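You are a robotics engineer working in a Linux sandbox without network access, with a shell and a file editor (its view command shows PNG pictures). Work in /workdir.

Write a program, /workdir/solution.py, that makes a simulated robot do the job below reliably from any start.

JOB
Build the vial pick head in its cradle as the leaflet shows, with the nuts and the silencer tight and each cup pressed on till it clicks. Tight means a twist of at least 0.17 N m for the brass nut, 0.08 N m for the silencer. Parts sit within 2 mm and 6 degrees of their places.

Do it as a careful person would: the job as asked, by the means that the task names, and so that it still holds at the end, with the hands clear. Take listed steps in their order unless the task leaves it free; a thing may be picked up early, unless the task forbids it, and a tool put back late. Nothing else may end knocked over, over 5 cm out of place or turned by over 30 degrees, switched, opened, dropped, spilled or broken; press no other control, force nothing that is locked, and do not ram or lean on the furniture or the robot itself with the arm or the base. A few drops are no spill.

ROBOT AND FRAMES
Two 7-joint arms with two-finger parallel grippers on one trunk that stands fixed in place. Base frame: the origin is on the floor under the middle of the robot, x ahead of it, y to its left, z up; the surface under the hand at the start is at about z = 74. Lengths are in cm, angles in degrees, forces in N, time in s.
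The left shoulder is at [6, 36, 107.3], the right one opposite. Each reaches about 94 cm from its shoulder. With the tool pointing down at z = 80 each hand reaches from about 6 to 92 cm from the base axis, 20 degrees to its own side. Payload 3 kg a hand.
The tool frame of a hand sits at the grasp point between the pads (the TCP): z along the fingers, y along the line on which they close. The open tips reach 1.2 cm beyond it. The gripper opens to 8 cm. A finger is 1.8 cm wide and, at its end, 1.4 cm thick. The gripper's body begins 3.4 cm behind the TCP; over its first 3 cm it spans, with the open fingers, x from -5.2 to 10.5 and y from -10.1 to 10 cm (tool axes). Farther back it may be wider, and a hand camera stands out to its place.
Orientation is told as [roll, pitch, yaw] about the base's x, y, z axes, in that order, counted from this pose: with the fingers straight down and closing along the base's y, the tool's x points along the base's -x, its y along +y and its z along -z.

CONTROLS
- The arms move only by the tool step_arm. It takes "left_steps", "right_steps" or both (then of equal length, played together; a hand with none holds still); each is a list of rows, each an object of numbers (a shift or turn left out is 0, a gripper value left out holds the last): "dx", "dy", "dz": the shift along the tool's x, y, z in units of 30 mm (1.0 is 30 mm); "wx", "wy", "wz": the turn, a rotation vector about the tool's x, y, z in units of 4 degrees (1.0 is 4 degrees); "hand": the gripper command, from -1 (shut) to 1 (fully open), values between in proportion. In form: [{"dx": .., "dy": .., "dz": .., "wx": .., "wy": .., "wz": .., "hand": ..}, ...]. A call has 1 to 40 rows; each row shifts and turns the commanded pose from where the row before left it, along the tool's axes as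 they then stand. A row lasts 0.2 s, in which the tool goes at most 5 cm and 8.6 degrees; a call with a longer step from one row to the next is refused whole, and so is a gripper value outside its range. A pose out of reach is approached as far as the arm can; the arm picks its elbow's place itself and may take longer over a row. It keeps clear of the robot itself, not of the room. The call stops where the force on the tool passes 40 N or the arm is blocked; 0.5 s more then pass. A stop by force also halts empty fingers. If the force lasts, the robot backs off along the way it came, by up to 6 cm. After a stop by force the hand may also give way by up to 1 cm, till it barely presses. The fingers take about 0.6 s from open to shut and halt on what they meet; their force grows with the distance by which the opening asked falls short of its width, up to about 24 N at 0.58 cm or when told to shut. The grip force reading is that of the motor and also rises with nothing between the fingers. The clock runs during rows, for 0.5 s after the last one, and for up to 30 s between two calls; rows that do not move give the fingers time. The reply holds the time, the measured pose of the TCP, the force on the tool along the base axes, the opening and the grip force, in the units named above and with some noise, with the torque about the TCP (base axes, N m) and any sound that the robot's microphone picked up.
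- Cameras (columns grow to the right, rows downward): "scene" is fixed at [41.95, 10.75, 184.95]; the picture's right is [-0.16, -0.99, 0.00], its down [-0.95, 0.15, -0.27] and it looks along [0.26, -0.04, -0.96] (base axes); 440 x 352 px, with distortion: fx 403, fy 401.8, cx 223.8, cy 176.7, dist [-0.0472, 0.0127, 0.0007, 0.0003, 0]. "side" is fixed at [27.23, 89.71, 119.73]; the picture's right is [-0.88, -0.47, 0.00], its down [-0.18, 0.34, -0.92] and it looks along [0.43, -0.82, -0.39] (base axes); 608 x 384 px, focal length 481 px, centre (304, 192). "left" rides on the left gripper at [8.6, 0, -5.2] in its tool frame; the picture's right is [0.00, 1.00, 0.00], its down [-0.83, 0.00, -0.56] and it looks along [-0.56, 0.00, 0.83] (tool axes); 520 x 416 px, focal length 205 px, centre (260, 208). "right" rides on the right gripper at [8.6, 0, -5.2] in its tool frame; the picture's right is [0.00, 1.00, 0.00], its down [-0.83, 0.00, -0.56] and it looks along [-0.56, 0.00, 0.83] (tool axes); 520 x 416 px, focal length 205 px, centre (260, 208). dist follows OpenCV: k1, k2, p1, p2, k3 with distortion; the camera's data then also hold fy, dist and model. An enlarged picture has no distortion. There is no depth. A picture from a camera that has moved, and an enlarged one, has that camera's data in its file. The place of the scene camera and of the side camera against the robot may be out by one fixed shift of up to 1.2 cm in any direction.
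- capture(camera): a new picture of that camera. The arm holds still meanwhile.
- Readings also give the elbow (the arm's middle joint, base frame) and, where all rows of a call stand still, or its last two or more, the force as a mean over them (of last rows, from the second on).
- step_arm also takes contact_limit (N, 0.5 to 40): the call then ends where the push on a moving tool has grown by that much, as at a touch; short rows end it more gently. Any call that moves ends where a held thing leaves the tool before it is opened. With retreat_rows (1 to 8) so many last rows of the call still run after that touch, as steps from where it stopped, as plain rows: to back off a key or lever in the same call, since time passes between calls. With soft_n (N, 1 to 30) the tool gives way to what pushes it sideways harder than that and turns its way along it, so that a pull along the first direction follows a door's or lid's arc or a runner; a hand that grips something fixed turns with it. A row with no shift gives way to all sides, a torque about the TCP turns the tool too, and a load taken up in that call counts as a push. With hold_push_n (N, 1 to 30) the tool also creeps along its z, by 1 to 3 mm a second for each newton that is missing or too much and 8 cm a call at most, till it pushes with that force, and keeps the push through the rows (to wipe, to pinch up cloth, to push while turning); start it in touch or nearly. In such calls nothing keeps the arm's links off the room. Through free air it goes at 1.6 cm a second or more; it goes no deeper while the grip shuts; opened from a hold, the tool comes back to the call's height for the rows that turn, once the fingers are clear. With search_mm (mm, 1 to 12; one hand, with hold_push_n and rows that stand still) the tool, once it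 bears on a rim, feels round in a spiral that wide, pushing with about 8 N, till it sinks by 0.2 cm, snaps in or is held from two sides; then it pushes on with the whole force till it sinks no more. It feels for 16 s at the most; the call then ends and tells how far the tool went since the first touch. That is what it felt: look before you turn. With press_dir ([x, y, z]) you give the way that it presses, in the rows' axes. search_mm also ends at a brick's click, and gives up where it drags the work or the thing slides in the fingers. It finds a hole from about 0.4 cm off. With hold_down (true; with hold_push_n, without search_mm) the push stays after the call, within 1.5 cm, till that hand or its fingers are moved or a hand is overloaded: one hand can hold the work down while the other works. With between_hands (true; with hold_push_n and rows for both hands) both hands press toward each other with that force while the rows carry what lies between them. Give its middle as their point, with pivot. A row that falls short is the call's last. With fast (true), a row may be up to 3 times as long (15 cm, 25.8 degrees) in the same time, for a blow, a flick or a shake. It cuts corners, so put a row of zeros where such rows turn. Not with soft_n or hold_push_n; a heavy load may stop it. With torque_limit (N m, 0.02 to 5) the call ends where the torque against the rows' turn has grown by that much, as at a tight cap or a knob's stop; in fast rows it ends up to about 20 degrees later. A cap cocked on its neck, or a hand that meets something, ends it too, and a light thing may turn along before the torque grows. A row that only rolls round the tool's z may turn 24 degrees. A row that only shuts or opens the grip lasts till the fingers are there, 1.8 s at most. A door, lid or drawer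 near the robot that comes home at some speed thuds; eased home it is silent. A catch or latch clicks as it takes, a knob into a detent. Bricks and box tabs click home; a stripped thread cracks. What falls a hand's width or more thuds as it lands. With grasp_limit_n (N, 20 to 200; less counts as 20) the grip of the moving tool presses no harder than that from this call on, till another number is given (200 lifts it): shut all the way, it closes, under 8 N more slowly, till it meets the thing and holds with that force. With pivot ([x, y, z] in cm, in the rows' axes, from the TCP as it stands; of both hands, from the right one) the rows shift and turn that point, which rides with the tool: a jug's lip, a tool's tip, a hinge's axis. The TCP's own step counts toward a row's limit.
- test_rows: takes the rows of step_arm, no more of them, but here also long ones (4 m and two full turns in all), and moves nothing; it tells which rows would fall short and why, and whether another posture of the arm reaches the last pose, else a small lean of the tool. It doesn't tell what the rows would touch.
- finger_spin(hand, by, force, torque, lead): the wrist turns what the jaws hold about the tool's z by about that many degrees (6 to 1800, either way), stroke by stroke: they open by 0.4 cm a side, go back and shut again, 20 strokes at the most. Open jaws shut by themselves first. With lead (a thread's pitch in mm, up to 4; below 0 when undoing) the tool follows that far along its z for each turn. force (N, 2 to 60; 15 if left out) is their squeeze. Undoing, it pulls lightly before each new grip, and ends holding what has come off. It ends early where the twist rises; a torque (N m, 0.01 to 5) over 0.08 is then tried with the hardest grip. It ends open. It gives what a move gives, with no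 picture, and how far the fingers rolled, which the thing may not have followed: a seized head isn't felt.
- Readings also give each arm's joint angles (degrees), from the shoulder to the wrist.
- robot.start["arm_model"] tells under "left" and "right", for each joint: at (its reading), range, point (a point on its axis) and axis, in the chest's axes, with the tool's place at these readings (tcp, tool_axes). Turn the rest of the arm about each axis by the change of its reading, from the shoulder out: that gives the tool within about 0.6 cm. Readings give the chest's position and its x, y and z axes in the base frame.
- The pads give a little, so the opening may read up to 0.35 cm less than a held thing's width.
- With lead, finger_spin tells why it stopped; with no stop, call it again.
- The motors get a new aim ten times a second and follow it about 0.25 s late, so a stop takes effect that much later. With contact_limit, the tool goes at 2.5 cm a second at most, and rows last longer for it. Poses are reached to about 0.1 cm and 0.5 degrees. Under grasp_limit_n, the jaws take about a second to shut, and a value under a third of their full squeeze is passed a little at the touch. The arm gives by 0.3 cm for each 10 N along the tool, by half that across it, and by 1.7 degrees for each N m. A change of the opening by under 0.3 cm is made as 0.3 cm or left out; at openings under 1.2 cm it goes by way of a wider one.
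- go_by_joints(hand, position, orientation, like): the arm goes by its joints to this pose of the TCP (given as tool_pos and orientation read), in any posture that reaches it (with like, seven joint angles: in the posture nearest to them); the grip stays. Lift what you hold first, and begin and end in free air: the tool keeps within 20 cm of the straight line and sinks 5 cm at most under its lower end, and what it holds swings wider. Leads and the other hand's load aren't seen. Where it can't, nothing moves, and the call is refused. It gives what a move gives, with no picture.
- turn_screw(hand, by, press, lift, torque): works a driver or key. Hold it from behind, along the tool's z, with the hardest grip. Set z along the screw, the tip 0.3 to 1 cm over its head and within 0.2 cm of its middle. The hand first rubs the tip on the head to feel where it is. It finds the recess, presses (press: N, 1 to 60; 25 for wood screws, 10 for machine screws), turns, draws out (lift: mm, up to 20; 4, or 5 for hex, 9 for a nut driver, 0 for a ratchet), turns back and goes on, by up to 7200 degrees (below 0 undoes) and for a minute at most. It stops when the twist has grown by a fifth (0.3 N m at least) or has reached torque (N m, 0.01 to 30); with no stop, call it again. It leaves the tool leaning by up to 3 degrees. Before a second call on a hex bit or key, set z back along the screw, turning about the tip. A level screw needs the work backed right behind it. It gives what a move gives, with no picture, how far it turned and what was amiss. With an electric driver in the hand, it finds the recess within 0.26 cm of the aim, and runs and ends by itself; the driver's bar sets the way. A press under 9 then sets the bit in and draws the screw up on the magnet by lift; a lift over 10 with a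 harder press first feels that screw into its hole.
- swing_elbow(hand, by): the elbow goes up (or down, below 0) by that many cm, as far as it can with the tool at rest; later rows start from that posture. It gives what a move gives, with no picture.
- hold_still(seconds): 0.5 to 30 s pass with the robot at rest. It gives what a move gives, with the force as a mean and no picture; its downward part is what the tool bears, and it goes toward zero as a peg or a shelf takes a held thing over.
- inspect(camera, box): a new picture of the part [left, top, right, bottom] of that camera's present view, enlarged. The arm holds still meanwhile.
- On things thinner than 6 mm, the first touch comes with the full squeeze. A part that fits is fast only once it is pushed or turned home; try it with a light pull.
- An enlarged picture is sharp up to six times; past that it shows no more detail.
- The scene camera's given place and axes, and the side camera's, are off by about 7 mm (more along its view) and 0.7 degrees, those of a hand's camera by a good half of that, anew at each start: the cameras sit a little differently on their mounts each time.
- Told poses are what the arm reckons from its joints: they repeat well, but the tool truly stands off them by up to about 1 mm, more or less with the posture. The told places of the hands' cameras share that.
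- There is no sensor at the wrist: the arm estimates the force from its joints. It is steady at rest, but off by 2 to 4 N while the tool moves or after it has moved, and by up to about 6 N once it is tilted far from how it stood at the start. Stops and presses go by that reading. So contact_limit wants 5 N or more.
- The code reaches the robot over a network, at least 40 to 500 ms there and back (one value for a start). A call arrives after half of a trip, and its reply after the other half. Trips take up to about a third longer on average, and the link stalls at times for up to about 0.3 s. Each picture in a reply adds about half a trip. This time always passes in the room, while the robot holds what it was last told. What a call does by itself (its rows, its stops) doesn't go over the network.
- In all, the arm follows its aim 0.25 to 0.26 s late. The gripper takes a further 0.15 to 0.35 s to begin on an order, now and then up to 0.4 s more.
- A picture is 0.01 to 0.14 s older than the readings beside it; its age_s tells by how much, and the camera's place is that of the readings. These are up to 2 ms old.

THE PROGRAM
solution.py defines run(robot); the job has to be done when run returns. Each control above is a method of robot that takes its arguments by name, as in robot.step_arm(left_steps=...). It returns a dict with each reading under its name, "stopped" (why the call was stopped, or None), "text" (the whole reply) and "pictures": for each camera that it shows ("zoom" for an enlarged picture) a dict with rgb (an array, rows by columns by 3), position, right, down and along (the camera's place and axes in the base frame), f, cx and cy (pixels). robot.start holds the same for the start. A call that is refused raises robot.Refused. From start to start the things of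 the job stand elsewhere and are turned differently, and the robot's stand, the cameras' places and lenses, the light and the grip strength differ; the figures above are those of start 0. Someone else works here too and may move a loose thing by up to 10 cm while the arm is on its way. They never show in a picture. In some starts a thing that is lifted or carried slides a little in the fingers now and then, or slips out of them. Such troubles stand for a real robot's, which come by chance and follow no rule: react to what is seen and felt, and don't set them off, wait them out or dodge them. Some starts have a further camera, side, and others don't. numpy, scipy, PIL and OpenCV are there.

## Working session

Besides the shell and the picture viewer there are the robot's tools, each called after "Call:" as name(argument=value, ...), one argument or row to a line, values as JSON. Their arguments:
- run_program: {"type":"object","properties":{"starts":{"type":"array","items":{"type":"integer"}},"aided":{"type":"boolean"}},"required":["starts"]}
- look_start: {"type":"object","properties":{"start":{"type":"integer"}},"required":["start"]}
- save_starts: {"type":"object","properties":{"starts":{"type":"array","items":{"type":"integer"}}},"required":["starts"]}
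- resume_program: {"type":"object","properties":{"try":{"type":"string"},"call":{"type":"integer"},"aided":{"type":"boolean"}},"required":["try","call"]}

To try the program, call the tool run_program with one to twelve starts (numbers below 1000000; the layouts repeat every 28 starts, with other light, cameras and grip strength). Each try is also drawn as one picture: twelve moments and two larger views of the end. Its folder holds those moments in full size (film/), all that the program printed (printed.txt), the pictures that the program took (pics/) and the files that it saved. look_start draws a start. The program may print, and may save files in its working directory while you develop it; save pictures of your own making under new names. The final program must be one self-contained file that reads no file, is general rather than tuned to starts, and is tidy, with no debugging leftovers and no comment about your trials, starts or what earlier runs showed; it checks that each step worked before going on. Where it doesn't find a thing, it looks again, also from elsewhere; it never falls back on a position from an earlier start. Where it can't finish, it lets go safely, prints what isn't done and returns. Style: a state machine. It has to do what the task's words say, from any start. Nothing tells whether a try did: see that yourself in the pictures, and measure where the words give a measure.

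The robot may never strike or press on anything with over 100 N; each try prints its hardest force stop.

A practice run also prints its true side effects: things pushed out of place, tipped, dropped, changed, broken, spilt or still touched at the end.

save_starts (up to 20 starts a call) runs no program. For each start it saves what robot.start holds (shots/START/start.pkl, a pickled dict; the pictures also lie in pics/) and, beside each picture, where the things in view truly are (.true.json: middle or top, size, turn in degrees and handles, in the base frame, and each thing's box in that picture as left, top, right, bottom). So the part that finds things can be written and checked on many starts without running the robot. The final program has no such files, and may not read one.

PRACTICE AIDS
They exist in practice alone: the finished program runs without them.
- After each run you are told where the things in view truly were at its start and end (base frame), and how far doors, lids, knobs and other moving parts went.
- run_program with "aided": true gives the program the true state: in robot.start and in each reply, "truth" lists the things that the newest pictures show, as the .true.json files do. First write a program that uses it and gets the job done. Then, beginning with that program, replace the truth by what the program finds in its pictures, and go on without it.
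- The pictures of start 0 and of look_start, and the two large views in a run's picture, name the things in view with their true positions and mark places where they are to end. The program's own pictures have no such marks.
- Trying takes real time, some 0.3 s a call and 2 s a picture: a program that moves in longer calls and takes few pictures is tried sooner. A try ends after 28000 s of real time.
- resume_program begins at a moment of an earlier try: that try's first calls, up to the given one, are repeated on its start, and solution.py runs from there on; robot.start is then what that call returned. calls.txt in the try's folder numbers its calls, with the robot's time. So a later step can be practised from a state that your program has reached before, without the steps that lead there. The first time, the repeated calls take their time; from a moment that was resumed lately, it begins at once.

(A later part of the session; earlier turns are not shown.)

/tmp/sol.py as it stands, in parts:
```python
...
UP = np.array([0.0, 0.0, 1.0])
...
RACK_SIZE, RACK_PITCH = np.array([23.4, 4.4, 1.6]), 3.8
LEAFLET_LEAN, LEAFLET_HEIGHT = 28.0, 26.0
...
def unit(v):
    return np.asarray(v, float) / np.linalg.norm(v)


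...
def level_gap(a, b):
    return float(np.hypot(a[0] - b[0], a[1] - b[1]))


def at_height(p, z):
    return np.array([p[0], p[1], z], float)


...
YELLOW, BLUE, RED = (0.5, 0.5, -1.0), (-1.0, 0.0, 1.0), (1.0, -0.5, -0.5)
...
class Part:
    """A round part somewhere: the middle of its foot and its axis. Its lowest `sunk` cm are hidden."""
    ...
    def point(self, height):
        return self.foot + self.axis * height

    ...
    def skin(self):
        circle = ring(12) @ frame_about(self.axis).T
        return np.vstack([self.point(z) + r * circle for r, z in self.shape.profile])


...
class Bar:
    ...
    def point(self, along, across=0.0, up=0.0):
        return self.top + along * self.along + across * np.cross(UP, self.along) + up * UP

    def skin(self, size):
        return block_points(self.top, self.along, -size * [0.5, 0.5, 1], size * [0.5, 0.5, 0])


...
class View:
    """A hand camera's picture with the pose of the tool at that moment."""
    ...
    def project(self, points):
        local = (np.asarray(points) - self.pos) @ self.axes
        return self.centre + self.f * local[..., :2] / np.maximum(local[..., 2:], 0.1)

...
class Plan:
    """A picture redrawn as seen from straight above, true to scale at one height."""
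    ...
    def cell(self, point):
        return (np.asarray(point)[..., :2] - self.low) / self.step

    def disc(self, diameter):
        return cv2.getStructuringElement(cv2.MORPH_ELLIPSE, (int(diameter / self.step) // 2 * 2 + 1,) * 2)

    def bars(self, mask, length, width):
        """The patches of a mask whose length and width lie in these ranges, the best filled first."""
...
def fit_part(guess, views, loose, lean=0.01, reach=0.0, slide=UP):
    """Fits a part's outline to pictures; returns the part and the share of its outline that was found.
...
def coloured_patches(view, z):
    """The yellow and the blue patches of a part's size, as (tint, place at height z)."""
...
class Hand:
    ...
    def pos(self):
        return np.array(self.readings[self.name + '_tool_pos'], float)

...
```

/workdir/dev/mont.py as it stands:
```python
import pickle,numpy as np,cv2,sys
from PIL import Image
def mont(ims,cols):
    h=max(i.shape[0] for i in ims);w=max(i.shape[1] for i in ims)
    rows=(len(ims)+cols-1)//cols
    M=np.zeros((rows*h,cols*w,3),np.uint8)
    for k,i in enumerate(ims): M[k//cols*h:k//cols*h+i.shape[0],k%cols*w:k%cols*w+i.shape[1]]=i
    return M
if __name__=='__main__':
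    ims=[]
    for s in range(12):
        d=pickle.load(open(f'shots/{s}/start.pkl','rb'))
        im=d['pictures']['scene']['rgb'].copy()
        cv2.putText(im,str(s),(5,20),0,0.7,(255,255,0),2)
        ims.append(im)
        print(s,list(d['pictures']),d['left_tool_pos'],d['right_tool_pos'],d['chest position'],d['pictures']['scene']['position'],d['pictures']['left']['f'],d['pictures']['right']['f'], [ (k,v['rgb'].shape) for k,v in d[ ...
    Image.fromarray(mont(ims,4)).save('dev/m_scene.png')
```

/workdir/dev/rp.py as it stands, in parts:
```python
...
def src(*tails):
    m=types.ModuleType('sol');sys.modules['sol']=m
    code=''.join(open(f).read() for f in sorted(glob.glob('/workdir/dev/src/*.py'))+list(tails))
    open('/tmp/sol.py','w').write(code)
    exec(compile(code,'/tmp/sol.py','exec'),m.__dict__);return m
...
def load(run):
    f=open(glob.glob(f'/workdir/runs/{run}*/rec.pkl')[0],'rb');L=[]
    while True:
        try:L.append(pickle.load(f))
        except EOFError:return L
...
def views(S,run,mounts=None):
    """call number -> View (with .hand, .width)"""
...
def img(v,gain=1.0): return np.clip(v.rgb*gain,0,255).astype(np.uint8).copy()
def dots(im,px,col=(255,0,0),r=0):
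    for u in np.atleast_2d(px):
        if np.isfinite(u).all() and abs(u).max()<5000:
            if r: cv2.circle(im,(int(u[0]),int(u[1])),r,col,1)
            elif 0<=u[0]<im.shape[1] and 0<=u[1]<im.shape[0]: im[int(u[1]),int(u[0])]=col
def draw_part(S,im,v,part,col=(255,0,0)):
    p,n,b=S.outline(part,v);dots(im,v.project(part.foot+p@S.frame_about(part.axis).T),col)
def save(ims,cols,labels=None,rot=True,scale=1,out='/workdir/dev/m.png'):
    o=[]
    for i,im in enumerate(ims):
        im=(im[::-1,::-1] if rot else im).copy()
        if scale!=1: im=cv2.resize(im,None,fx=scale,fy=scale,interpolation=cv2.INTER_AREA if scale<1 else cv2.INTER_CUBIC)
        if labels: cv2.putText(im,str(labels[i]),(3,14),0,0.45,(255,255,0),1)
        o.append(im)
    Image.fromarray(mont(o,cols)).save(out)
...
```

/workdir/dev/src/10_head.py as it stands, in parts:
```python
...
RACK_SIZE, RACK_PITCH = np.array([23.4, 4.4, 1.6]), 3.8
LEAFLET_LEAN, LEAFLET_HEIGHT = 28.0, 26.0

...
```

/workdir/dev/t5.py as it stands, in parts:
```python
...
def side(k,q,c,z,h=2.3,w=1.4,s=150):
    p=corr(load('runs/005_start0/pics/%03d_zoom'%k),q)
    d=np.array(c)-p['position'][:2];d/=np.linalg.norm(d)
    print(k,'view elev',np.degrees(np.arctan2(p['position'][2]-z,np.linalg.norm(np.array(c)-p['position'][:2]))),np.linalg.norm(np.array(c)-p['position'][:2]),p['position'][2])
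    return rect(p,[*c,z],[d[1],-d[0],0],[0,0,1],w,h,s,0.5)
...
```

View /workdir/dev/m.png

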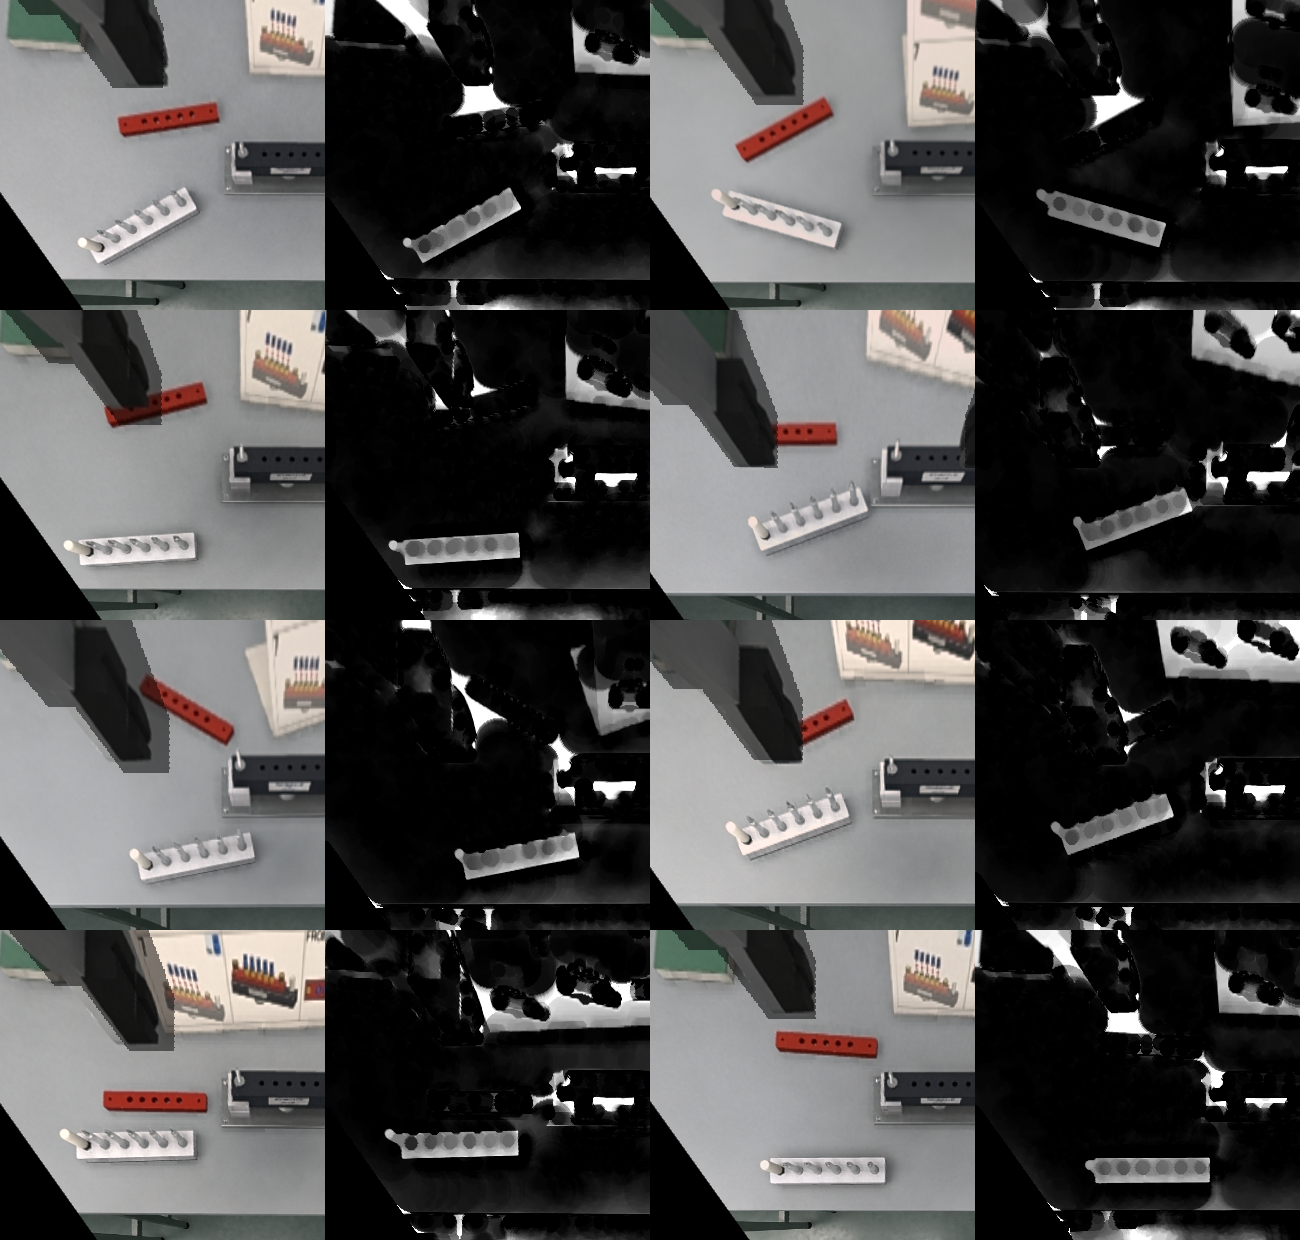

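```bash
cd /workdir/dev && cat >> src/40_bench.py <<'EOF'


# ---------------------------------------------------------------- the other things on the bench

def wide_plan(view, z, step=0.2):
    return Plan(view, z, (45, view.pos[1] - 40), (112, view.pos[1] + 40), step)


def spot_rack(view, bench):
    """The white rack's place in a picture, or None."""
    plan = wide_plan(view, bench + RACK_SIZE[2])
    light = cv2.morphologyEx(np.log(plan.grey + 0.03).astype(np.float32), cv2.MORPH_CLOSE, plan.disc(2.6))
    lighter = light - cv2.morphologyEx(light, cv2.MORPH_OPEN, plan.disc(9))
    for limit in (0.1, 0.06, 0.16):
        mask = cv2.morphologyEx((lighter > limit).astype(np.uint8), cv2.MORPH_OPEN, plan.disc(3.2)) > 0
        for bar in plan.bars(mask, (21.5, 26), (3.8, 7)):
            return bar
    return None


def redness(rgb):
    return (rgb[..., 0] - rgb[..., 1:].max(-1)) / (rgb.mean(-1) + 0.12)


def spot_plate(view, z):
    """The red plate's rough place, its top being at height z, or None."""
    plan = wide_plan(view, z, 0.15)
    mask = cv2.morphologyEx((redness(plan.rgb) > 0.45).astype(np.uint8), cv2.MORPH_CLOSE, plan.disc(1.0)) > 0
    return next(iter(plan.bars(mask, (19, 23.5), (2.8, 6.5))), None)


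def spot_leaflet(view, bench, near):
    """Points on the leaflet's face, from the line along which it stands on the bench; or None."""
    plan = wide_plan(view, bench, 0.25)
    paper = ((plan.grey > 1.1) & (plan.rgb @ YELLOW > 0.03) & plan.valid).astype(np.uint8)
    paper = cv2.morphologyEx(cv2.morphologyEx(paper, cv2.MORPH_CLOSE, plan.disc(2.5)), cv2.MORPH_OPEN, plan.disc(3.5))
    labels, count = ndimage.label(paper)
    sheets = [plan.point(np.argwhere(labels == label)[:, ::-1]) for label in range(1, count + 1)]
    sheets = [sheet for sheet in sheets if len(sheet) * plan.step ** 2 > 80]
    if not sheets:
        return None
    sheet = min(sheets, key=lambda points: np.linalg.norm(points - near, axis=1).min())
    hull = plan.point(cv2.convexHull(plan.cell(sheet).astype(np.float32))[:, 0])
    hull = plan.point(cv2.approxPolyDP(plan.cell(hull).astype(np.float32), 0.8 / plan.step, True)[:, 0])
    sides = list(zip(hull, np.roll(hull, 1, axis=0)))
    first, last = max(sides, key=lambda side: np.cross(side[1] - side[0], view.pos - side[0])[2] * -1)
    along = unit(last - first)
    rise = UP + np.tan(np.radians(LEAFLET_LEAN)) * np.cross(UP, along)
    return np.array([first + s * along + h * rise for s in np.arange(-1, level_gap(first, last) + 1.5, 0.8)
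                     for h in np.arange(0, LEAFLET_HEIGHT, 0.8)])
EOF
cat > t13.py <<'EOF'
from rp import *
import json
S=src()
ims=[];lab=[]
M={'011_start7':dict(left=np.array([-0.07,0.15,-0.24,-0.24,0.19,-0.15]),right=np.array([0.24,-0.2,-0.21,0.19,-0.15,0.01])),'011_start4':dict(left=np.array([-0.44,0.11,0.3,-0.06,0.1,0.2]),right=np.array([0.31,-0.13,-0.05,0.04,-0.23,0]))}
vs=[]
for run in M:
    V=views(S,run,M[run]);vs+=[(run,k,V[k]) for k in (4,31,66)]
for st in range(14):
    d=pickle.load(open(f'/workdir/shots/{st}/start.pkl','rb'))
    vs.append((st,0,S.View(d['pictures']['left'],d['left_tool_pos'],np.zeros(6),8)))
for run,k,v in vs:
    P=S.spot_leaflet(v,74.0,np.array([77,12,74.]));r=S.spot_rack(v,74.);p=S.spot_plate(v,75.)
    im=img(v)
    if P is not None: dots(im,v.project(P[::3]),(255,0,255))
    if r: dots(im,v.project(r.skin(S.RACK_SIZE)),(0,255,0))
    if p: dots(im,v.project(p.skin(S.PLATE_SIZE)),(0,255,255))
    ims.append(im[130:380]);lab.append(f'{run} {k}')
save(ims[:18],3,lab,scale=.9)
EOF
python3 t13.py
```

```text
(no output)
```

View /workdir/dev/m.png

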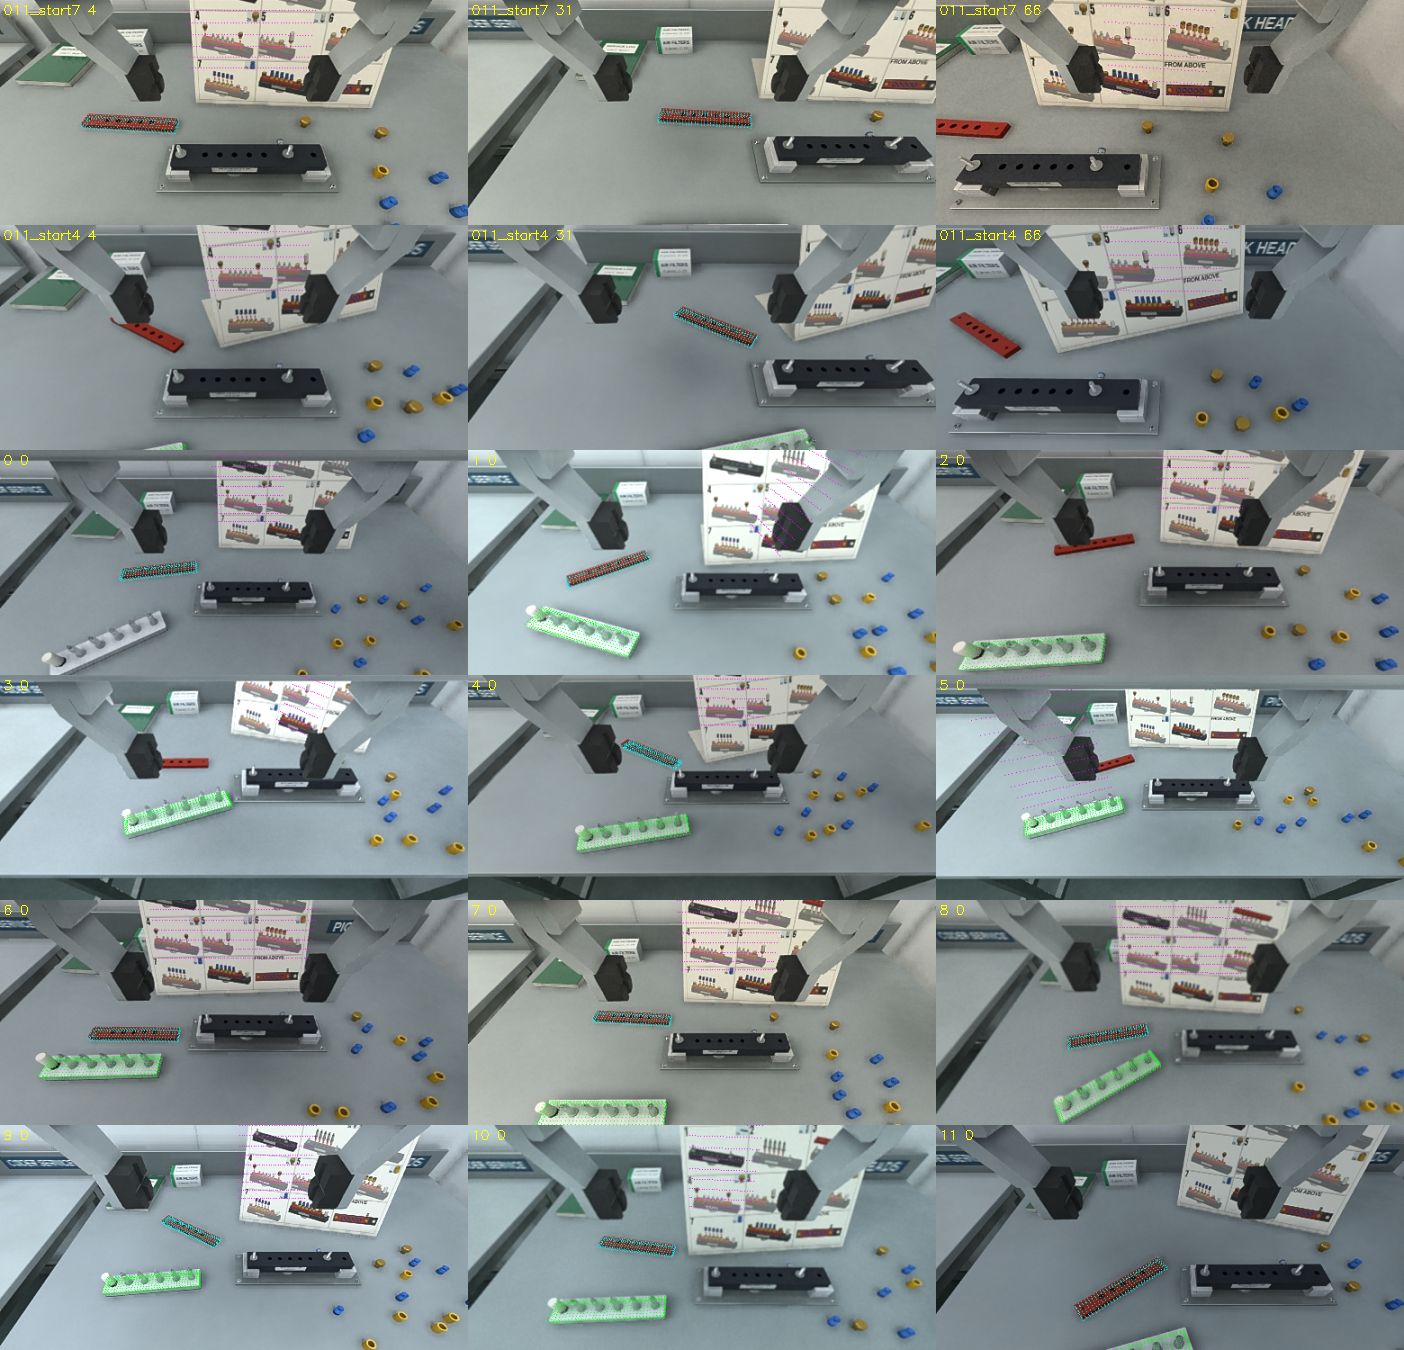

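```bash
cd /workdir/dev && python3 - <<'EOF'
p='src/40_bench.py';s=open(p).read()
a=s.index('def spot_leaflet')
s=s[:a]+'''def spot_leaflet(view, bench, near):
    """Points on the leaflet's face, from the line along which it stands on the bench; or None."""
    plan = Plan(view, bench, near - (0, 35, 0), near + (38, 35, 0), 0.25)
    cream = cv2.GaussianBlur(plan.rgb @ YELLOW + 0.15 * (plan.grey - 1), (0, 0), 1.0)
    paper = ((cream > 0.045) & (plan.grey > 0.85) & (redness(plan.rgb) < 0.2) & plan.valid).astype(np.uint8)
    paper = cv2.morphologyEx(cv2.morphologyEx(paper, cv2.MORPH_CLOSE, plan.disc(2.0)), cv2.MORPH_OPEN, plan.disc(4.0))
    rows, first = np.arange(len(paper)), paper.argmax(1)
    foot = plan.point(np.column_stack([first, rows])[(first > 0) & plan.valid[rows, first - 3]])
    best = []
    for along in (bearing(angle) for angle in range(55, 126)):
        across = foot @ np.cross(UP, along)
        on_line = np.abs(across - across[:, None]) < 0.4
        if len(foot) and on_line.sum(1).max() > len(best):
            best, line = foot[on_line[on_line.sum(1).argmax()]], along
    if len(best) * plan.step < 10:
        return None
    rise = UP + np.tan(np.radians(LEAFLET_LEAN)) * np.cross(line, UP)
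    length = max(level_gap(best[0], best[-1]), LEAFLET_WIDTH)
    return np.array([(best[0] + best[-1]) / 2 + s * line + h * rise for h in np.arange(0, LEAFLET_HEIGHT, 0.8)
                     for s in np.arange(-length / 2 - 1, length / 2 + 1.5, 0.8)])
'''
open(p,'w').write(s)
p='src/10_head.py';s=open(p).read()
s=s.replace("LEAFLET_LEAN, LEAFLET_HEIGHT = 28.0, 26.0","LEAFLET_LEAN, LEAFLET_WIDTH, LEAFLET_HEIGHT = 20.0, 38.0, 28.0")
open(p,'w').write(s)
EOF
sed -i 's/P\[::3\]),(255,0,255))/P[::2]),(255,0,255));dots(im,v.project(P[:50]),(255,0,0),1)/; s/if r: dots.*//; s/if p: dots.*//; s/im\[130:380\]/im[180:390]/' t13.py; python3 t13.py
```

```text
(no output)
```

View /workdir/dev/m.png

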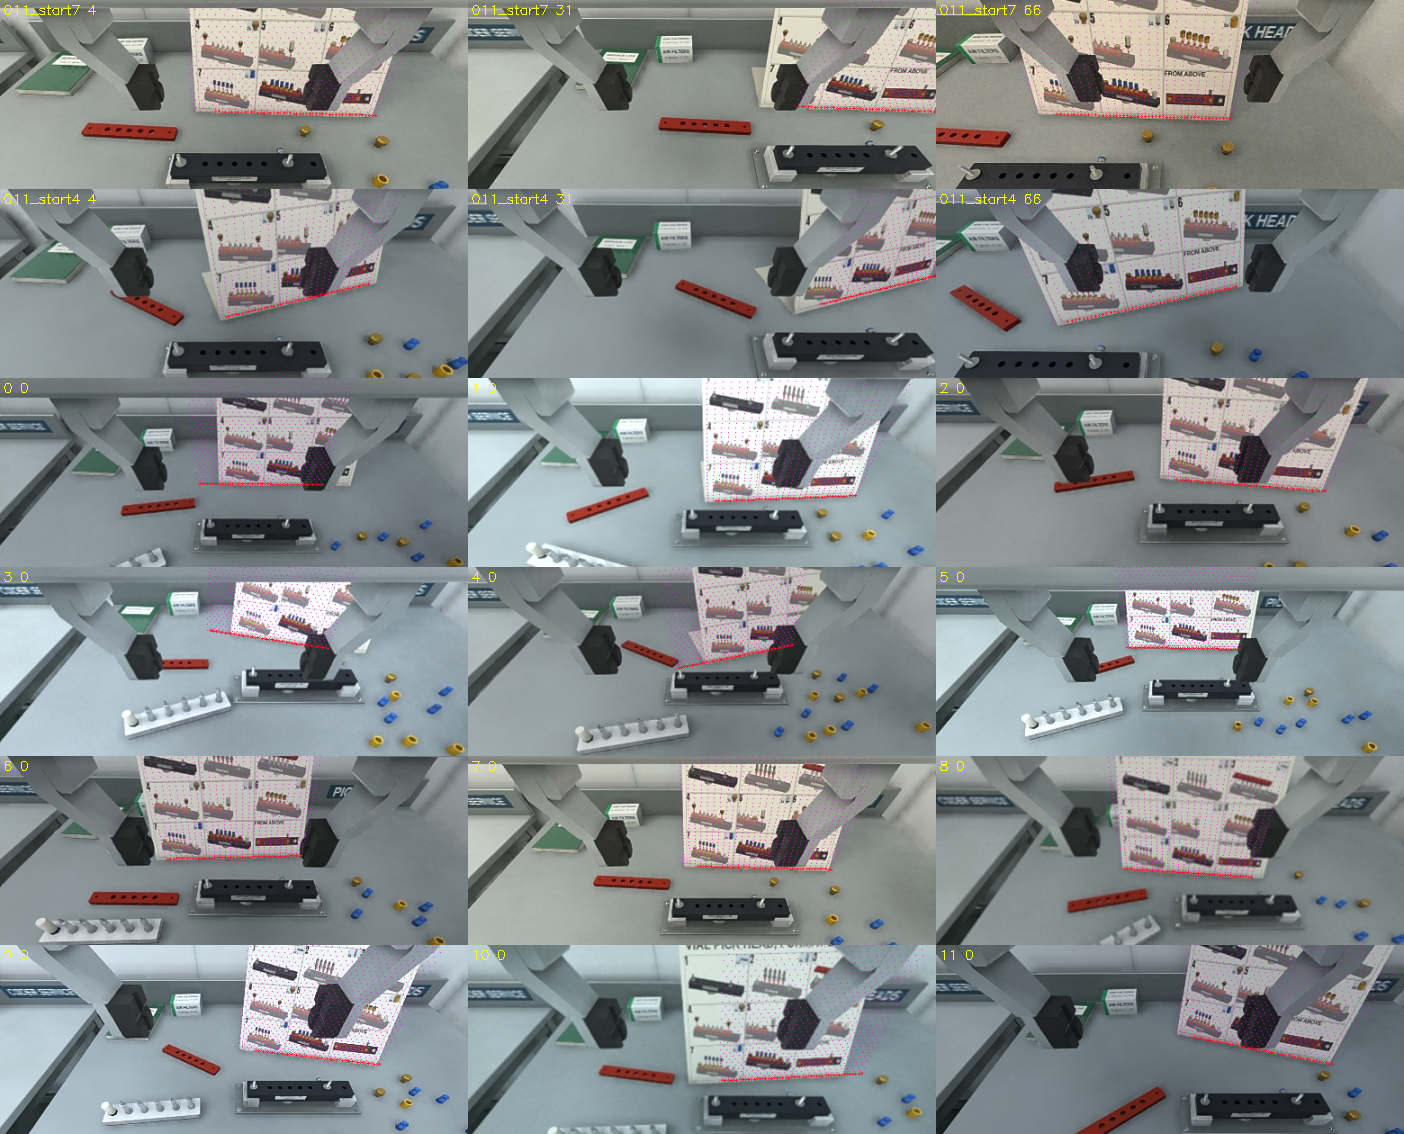

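```bash
cd /workdir/dev && cat > t14.py <<'EOF'
from rp import *
import time
S=src()
ims=[];lab=[]
M={'011_start7':dict(left=np.array([-0.07,0.15,-0.24,-0.24,0.19,-0.15]),right=np.array([0.24,-0.2,-0.21,0.19,-0.15,0.01])),'011_start4':dict(left=np.array([-0.44,0.11,0.3,-0.06,0.1,0.2]),right=np.array([0.31,-0.13,-0.05,0.04,-0.23,0]))}
for run in M:
    V=views(S,run,M[run]);P=S.coloured_patches(V[66],75.0)
    for k,(t,q) in enumerate(P):
        v=V[67+k];out=[];t0=time.time()
        for sh in (S.NUT,S.SPACER,S.CUP):
            if sh.tint!=t:continue
            p,share=S.fit_part(S.Part(sh,S.at_height(q,74.03),S.UP),[v],(1,1,0.03),reach=0.9);out.append((share,p))
        share,p=max(out,key=lambda x:x[0]);im=img(v);draw_part(S,im,v,p)
        print(run,k,p.shape.name,p.foot,[round(o[0],2) for o in out],'%.2fs'%(time.time()-t0))
        c=v.project(p.middle).astype(int);c=np.clip(c,100,[420,316]);ims.append(im[c[1]-100:c[1]+100,c[0]-100:c[0]+100]);lab.append('%s %.2f'%(p.shape.name,share))
save(ims,7,lab)
EOF
python3 t14.py
```

```text
011_start7 0 spacer [ 57.82 -24.06  74.03] [0.56, 1.0] 0.17s
011_start7 1 spacer [ 58.96 -19.74  74.03] [0.4, 1.0] 0.25s
011_start7 2 spacer [ 63.26 -21.29  74.03] [0.37, 1.0] 0.27s
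011_start7 3 spacer [ 75.72 -14.57  74.03] [0.23, 1.0] 0.25s
011_start7 4 nut [ 85.   -18.74  74.03] [0.86, 0.56] 0.22s
011_start7 5 nut [88.14 -3.46 74.03] [0.88, 0.54] 0.17s
011_start7 6 cup [ 61.99 -13.18  74.03] [1.0] 0.06s
011_start7 7 cup [ 65.71 -12.04  74.03] [1.0] 0.07s
011_start7 8 cup [ 68.54 -24.19  74.03] [1.0] 0.10s
011_start7 9 cup [ 69.94 -13.28  74.03] [1.0] 0.06s
011_start7 10 cup [ 74.47 -24.28  74.03] [1.0] 0.07s
011_start4 0 spacer [61.94 -7.79 74.03] [0.47, 1.0] 0.28s
011_start4 1 spacer [ 63.54 -12.52  74.03] [0.38, 0.99] 0.24s
011_start4 2 spacer [ 64.44 -34.    74.02] [0.34, 1.0] 0.24s
011_start4 3 nut [ 73.42 -18.79  74.03] [0.77, 0.71] 0.32s
011_start4 4 spacer [ 74.29 -12.77  74.03] [0.33, 1.0] 0.29s
011_start4 5 spacer [ 75.23 -25.31  74.03] [0.41, 1.0] 0.17s
011_start4 6 nut [ 82.45 -16.15  74.03] [0.83, 0.64] 0.18s
011_start4 7 cup [63.25 -1.15 74.03] [1.0] 0.06s
011_start4 8 cup [ 64.88 -17.07  74.03] [1.0] 0.08s
011_start4 9 cup [68.56 -8.89 74.03] [1.0] 0.09s
011_start4 10 cup [ 76.89 -29.1   74.03] [1.0] 0.10s
011_start4 11 cup [ 81.26 -22.92  74.03] [0.97] 0.10s
011_start4 12 cup [107.64   7.    74.03] [0.31] 0.12s
```

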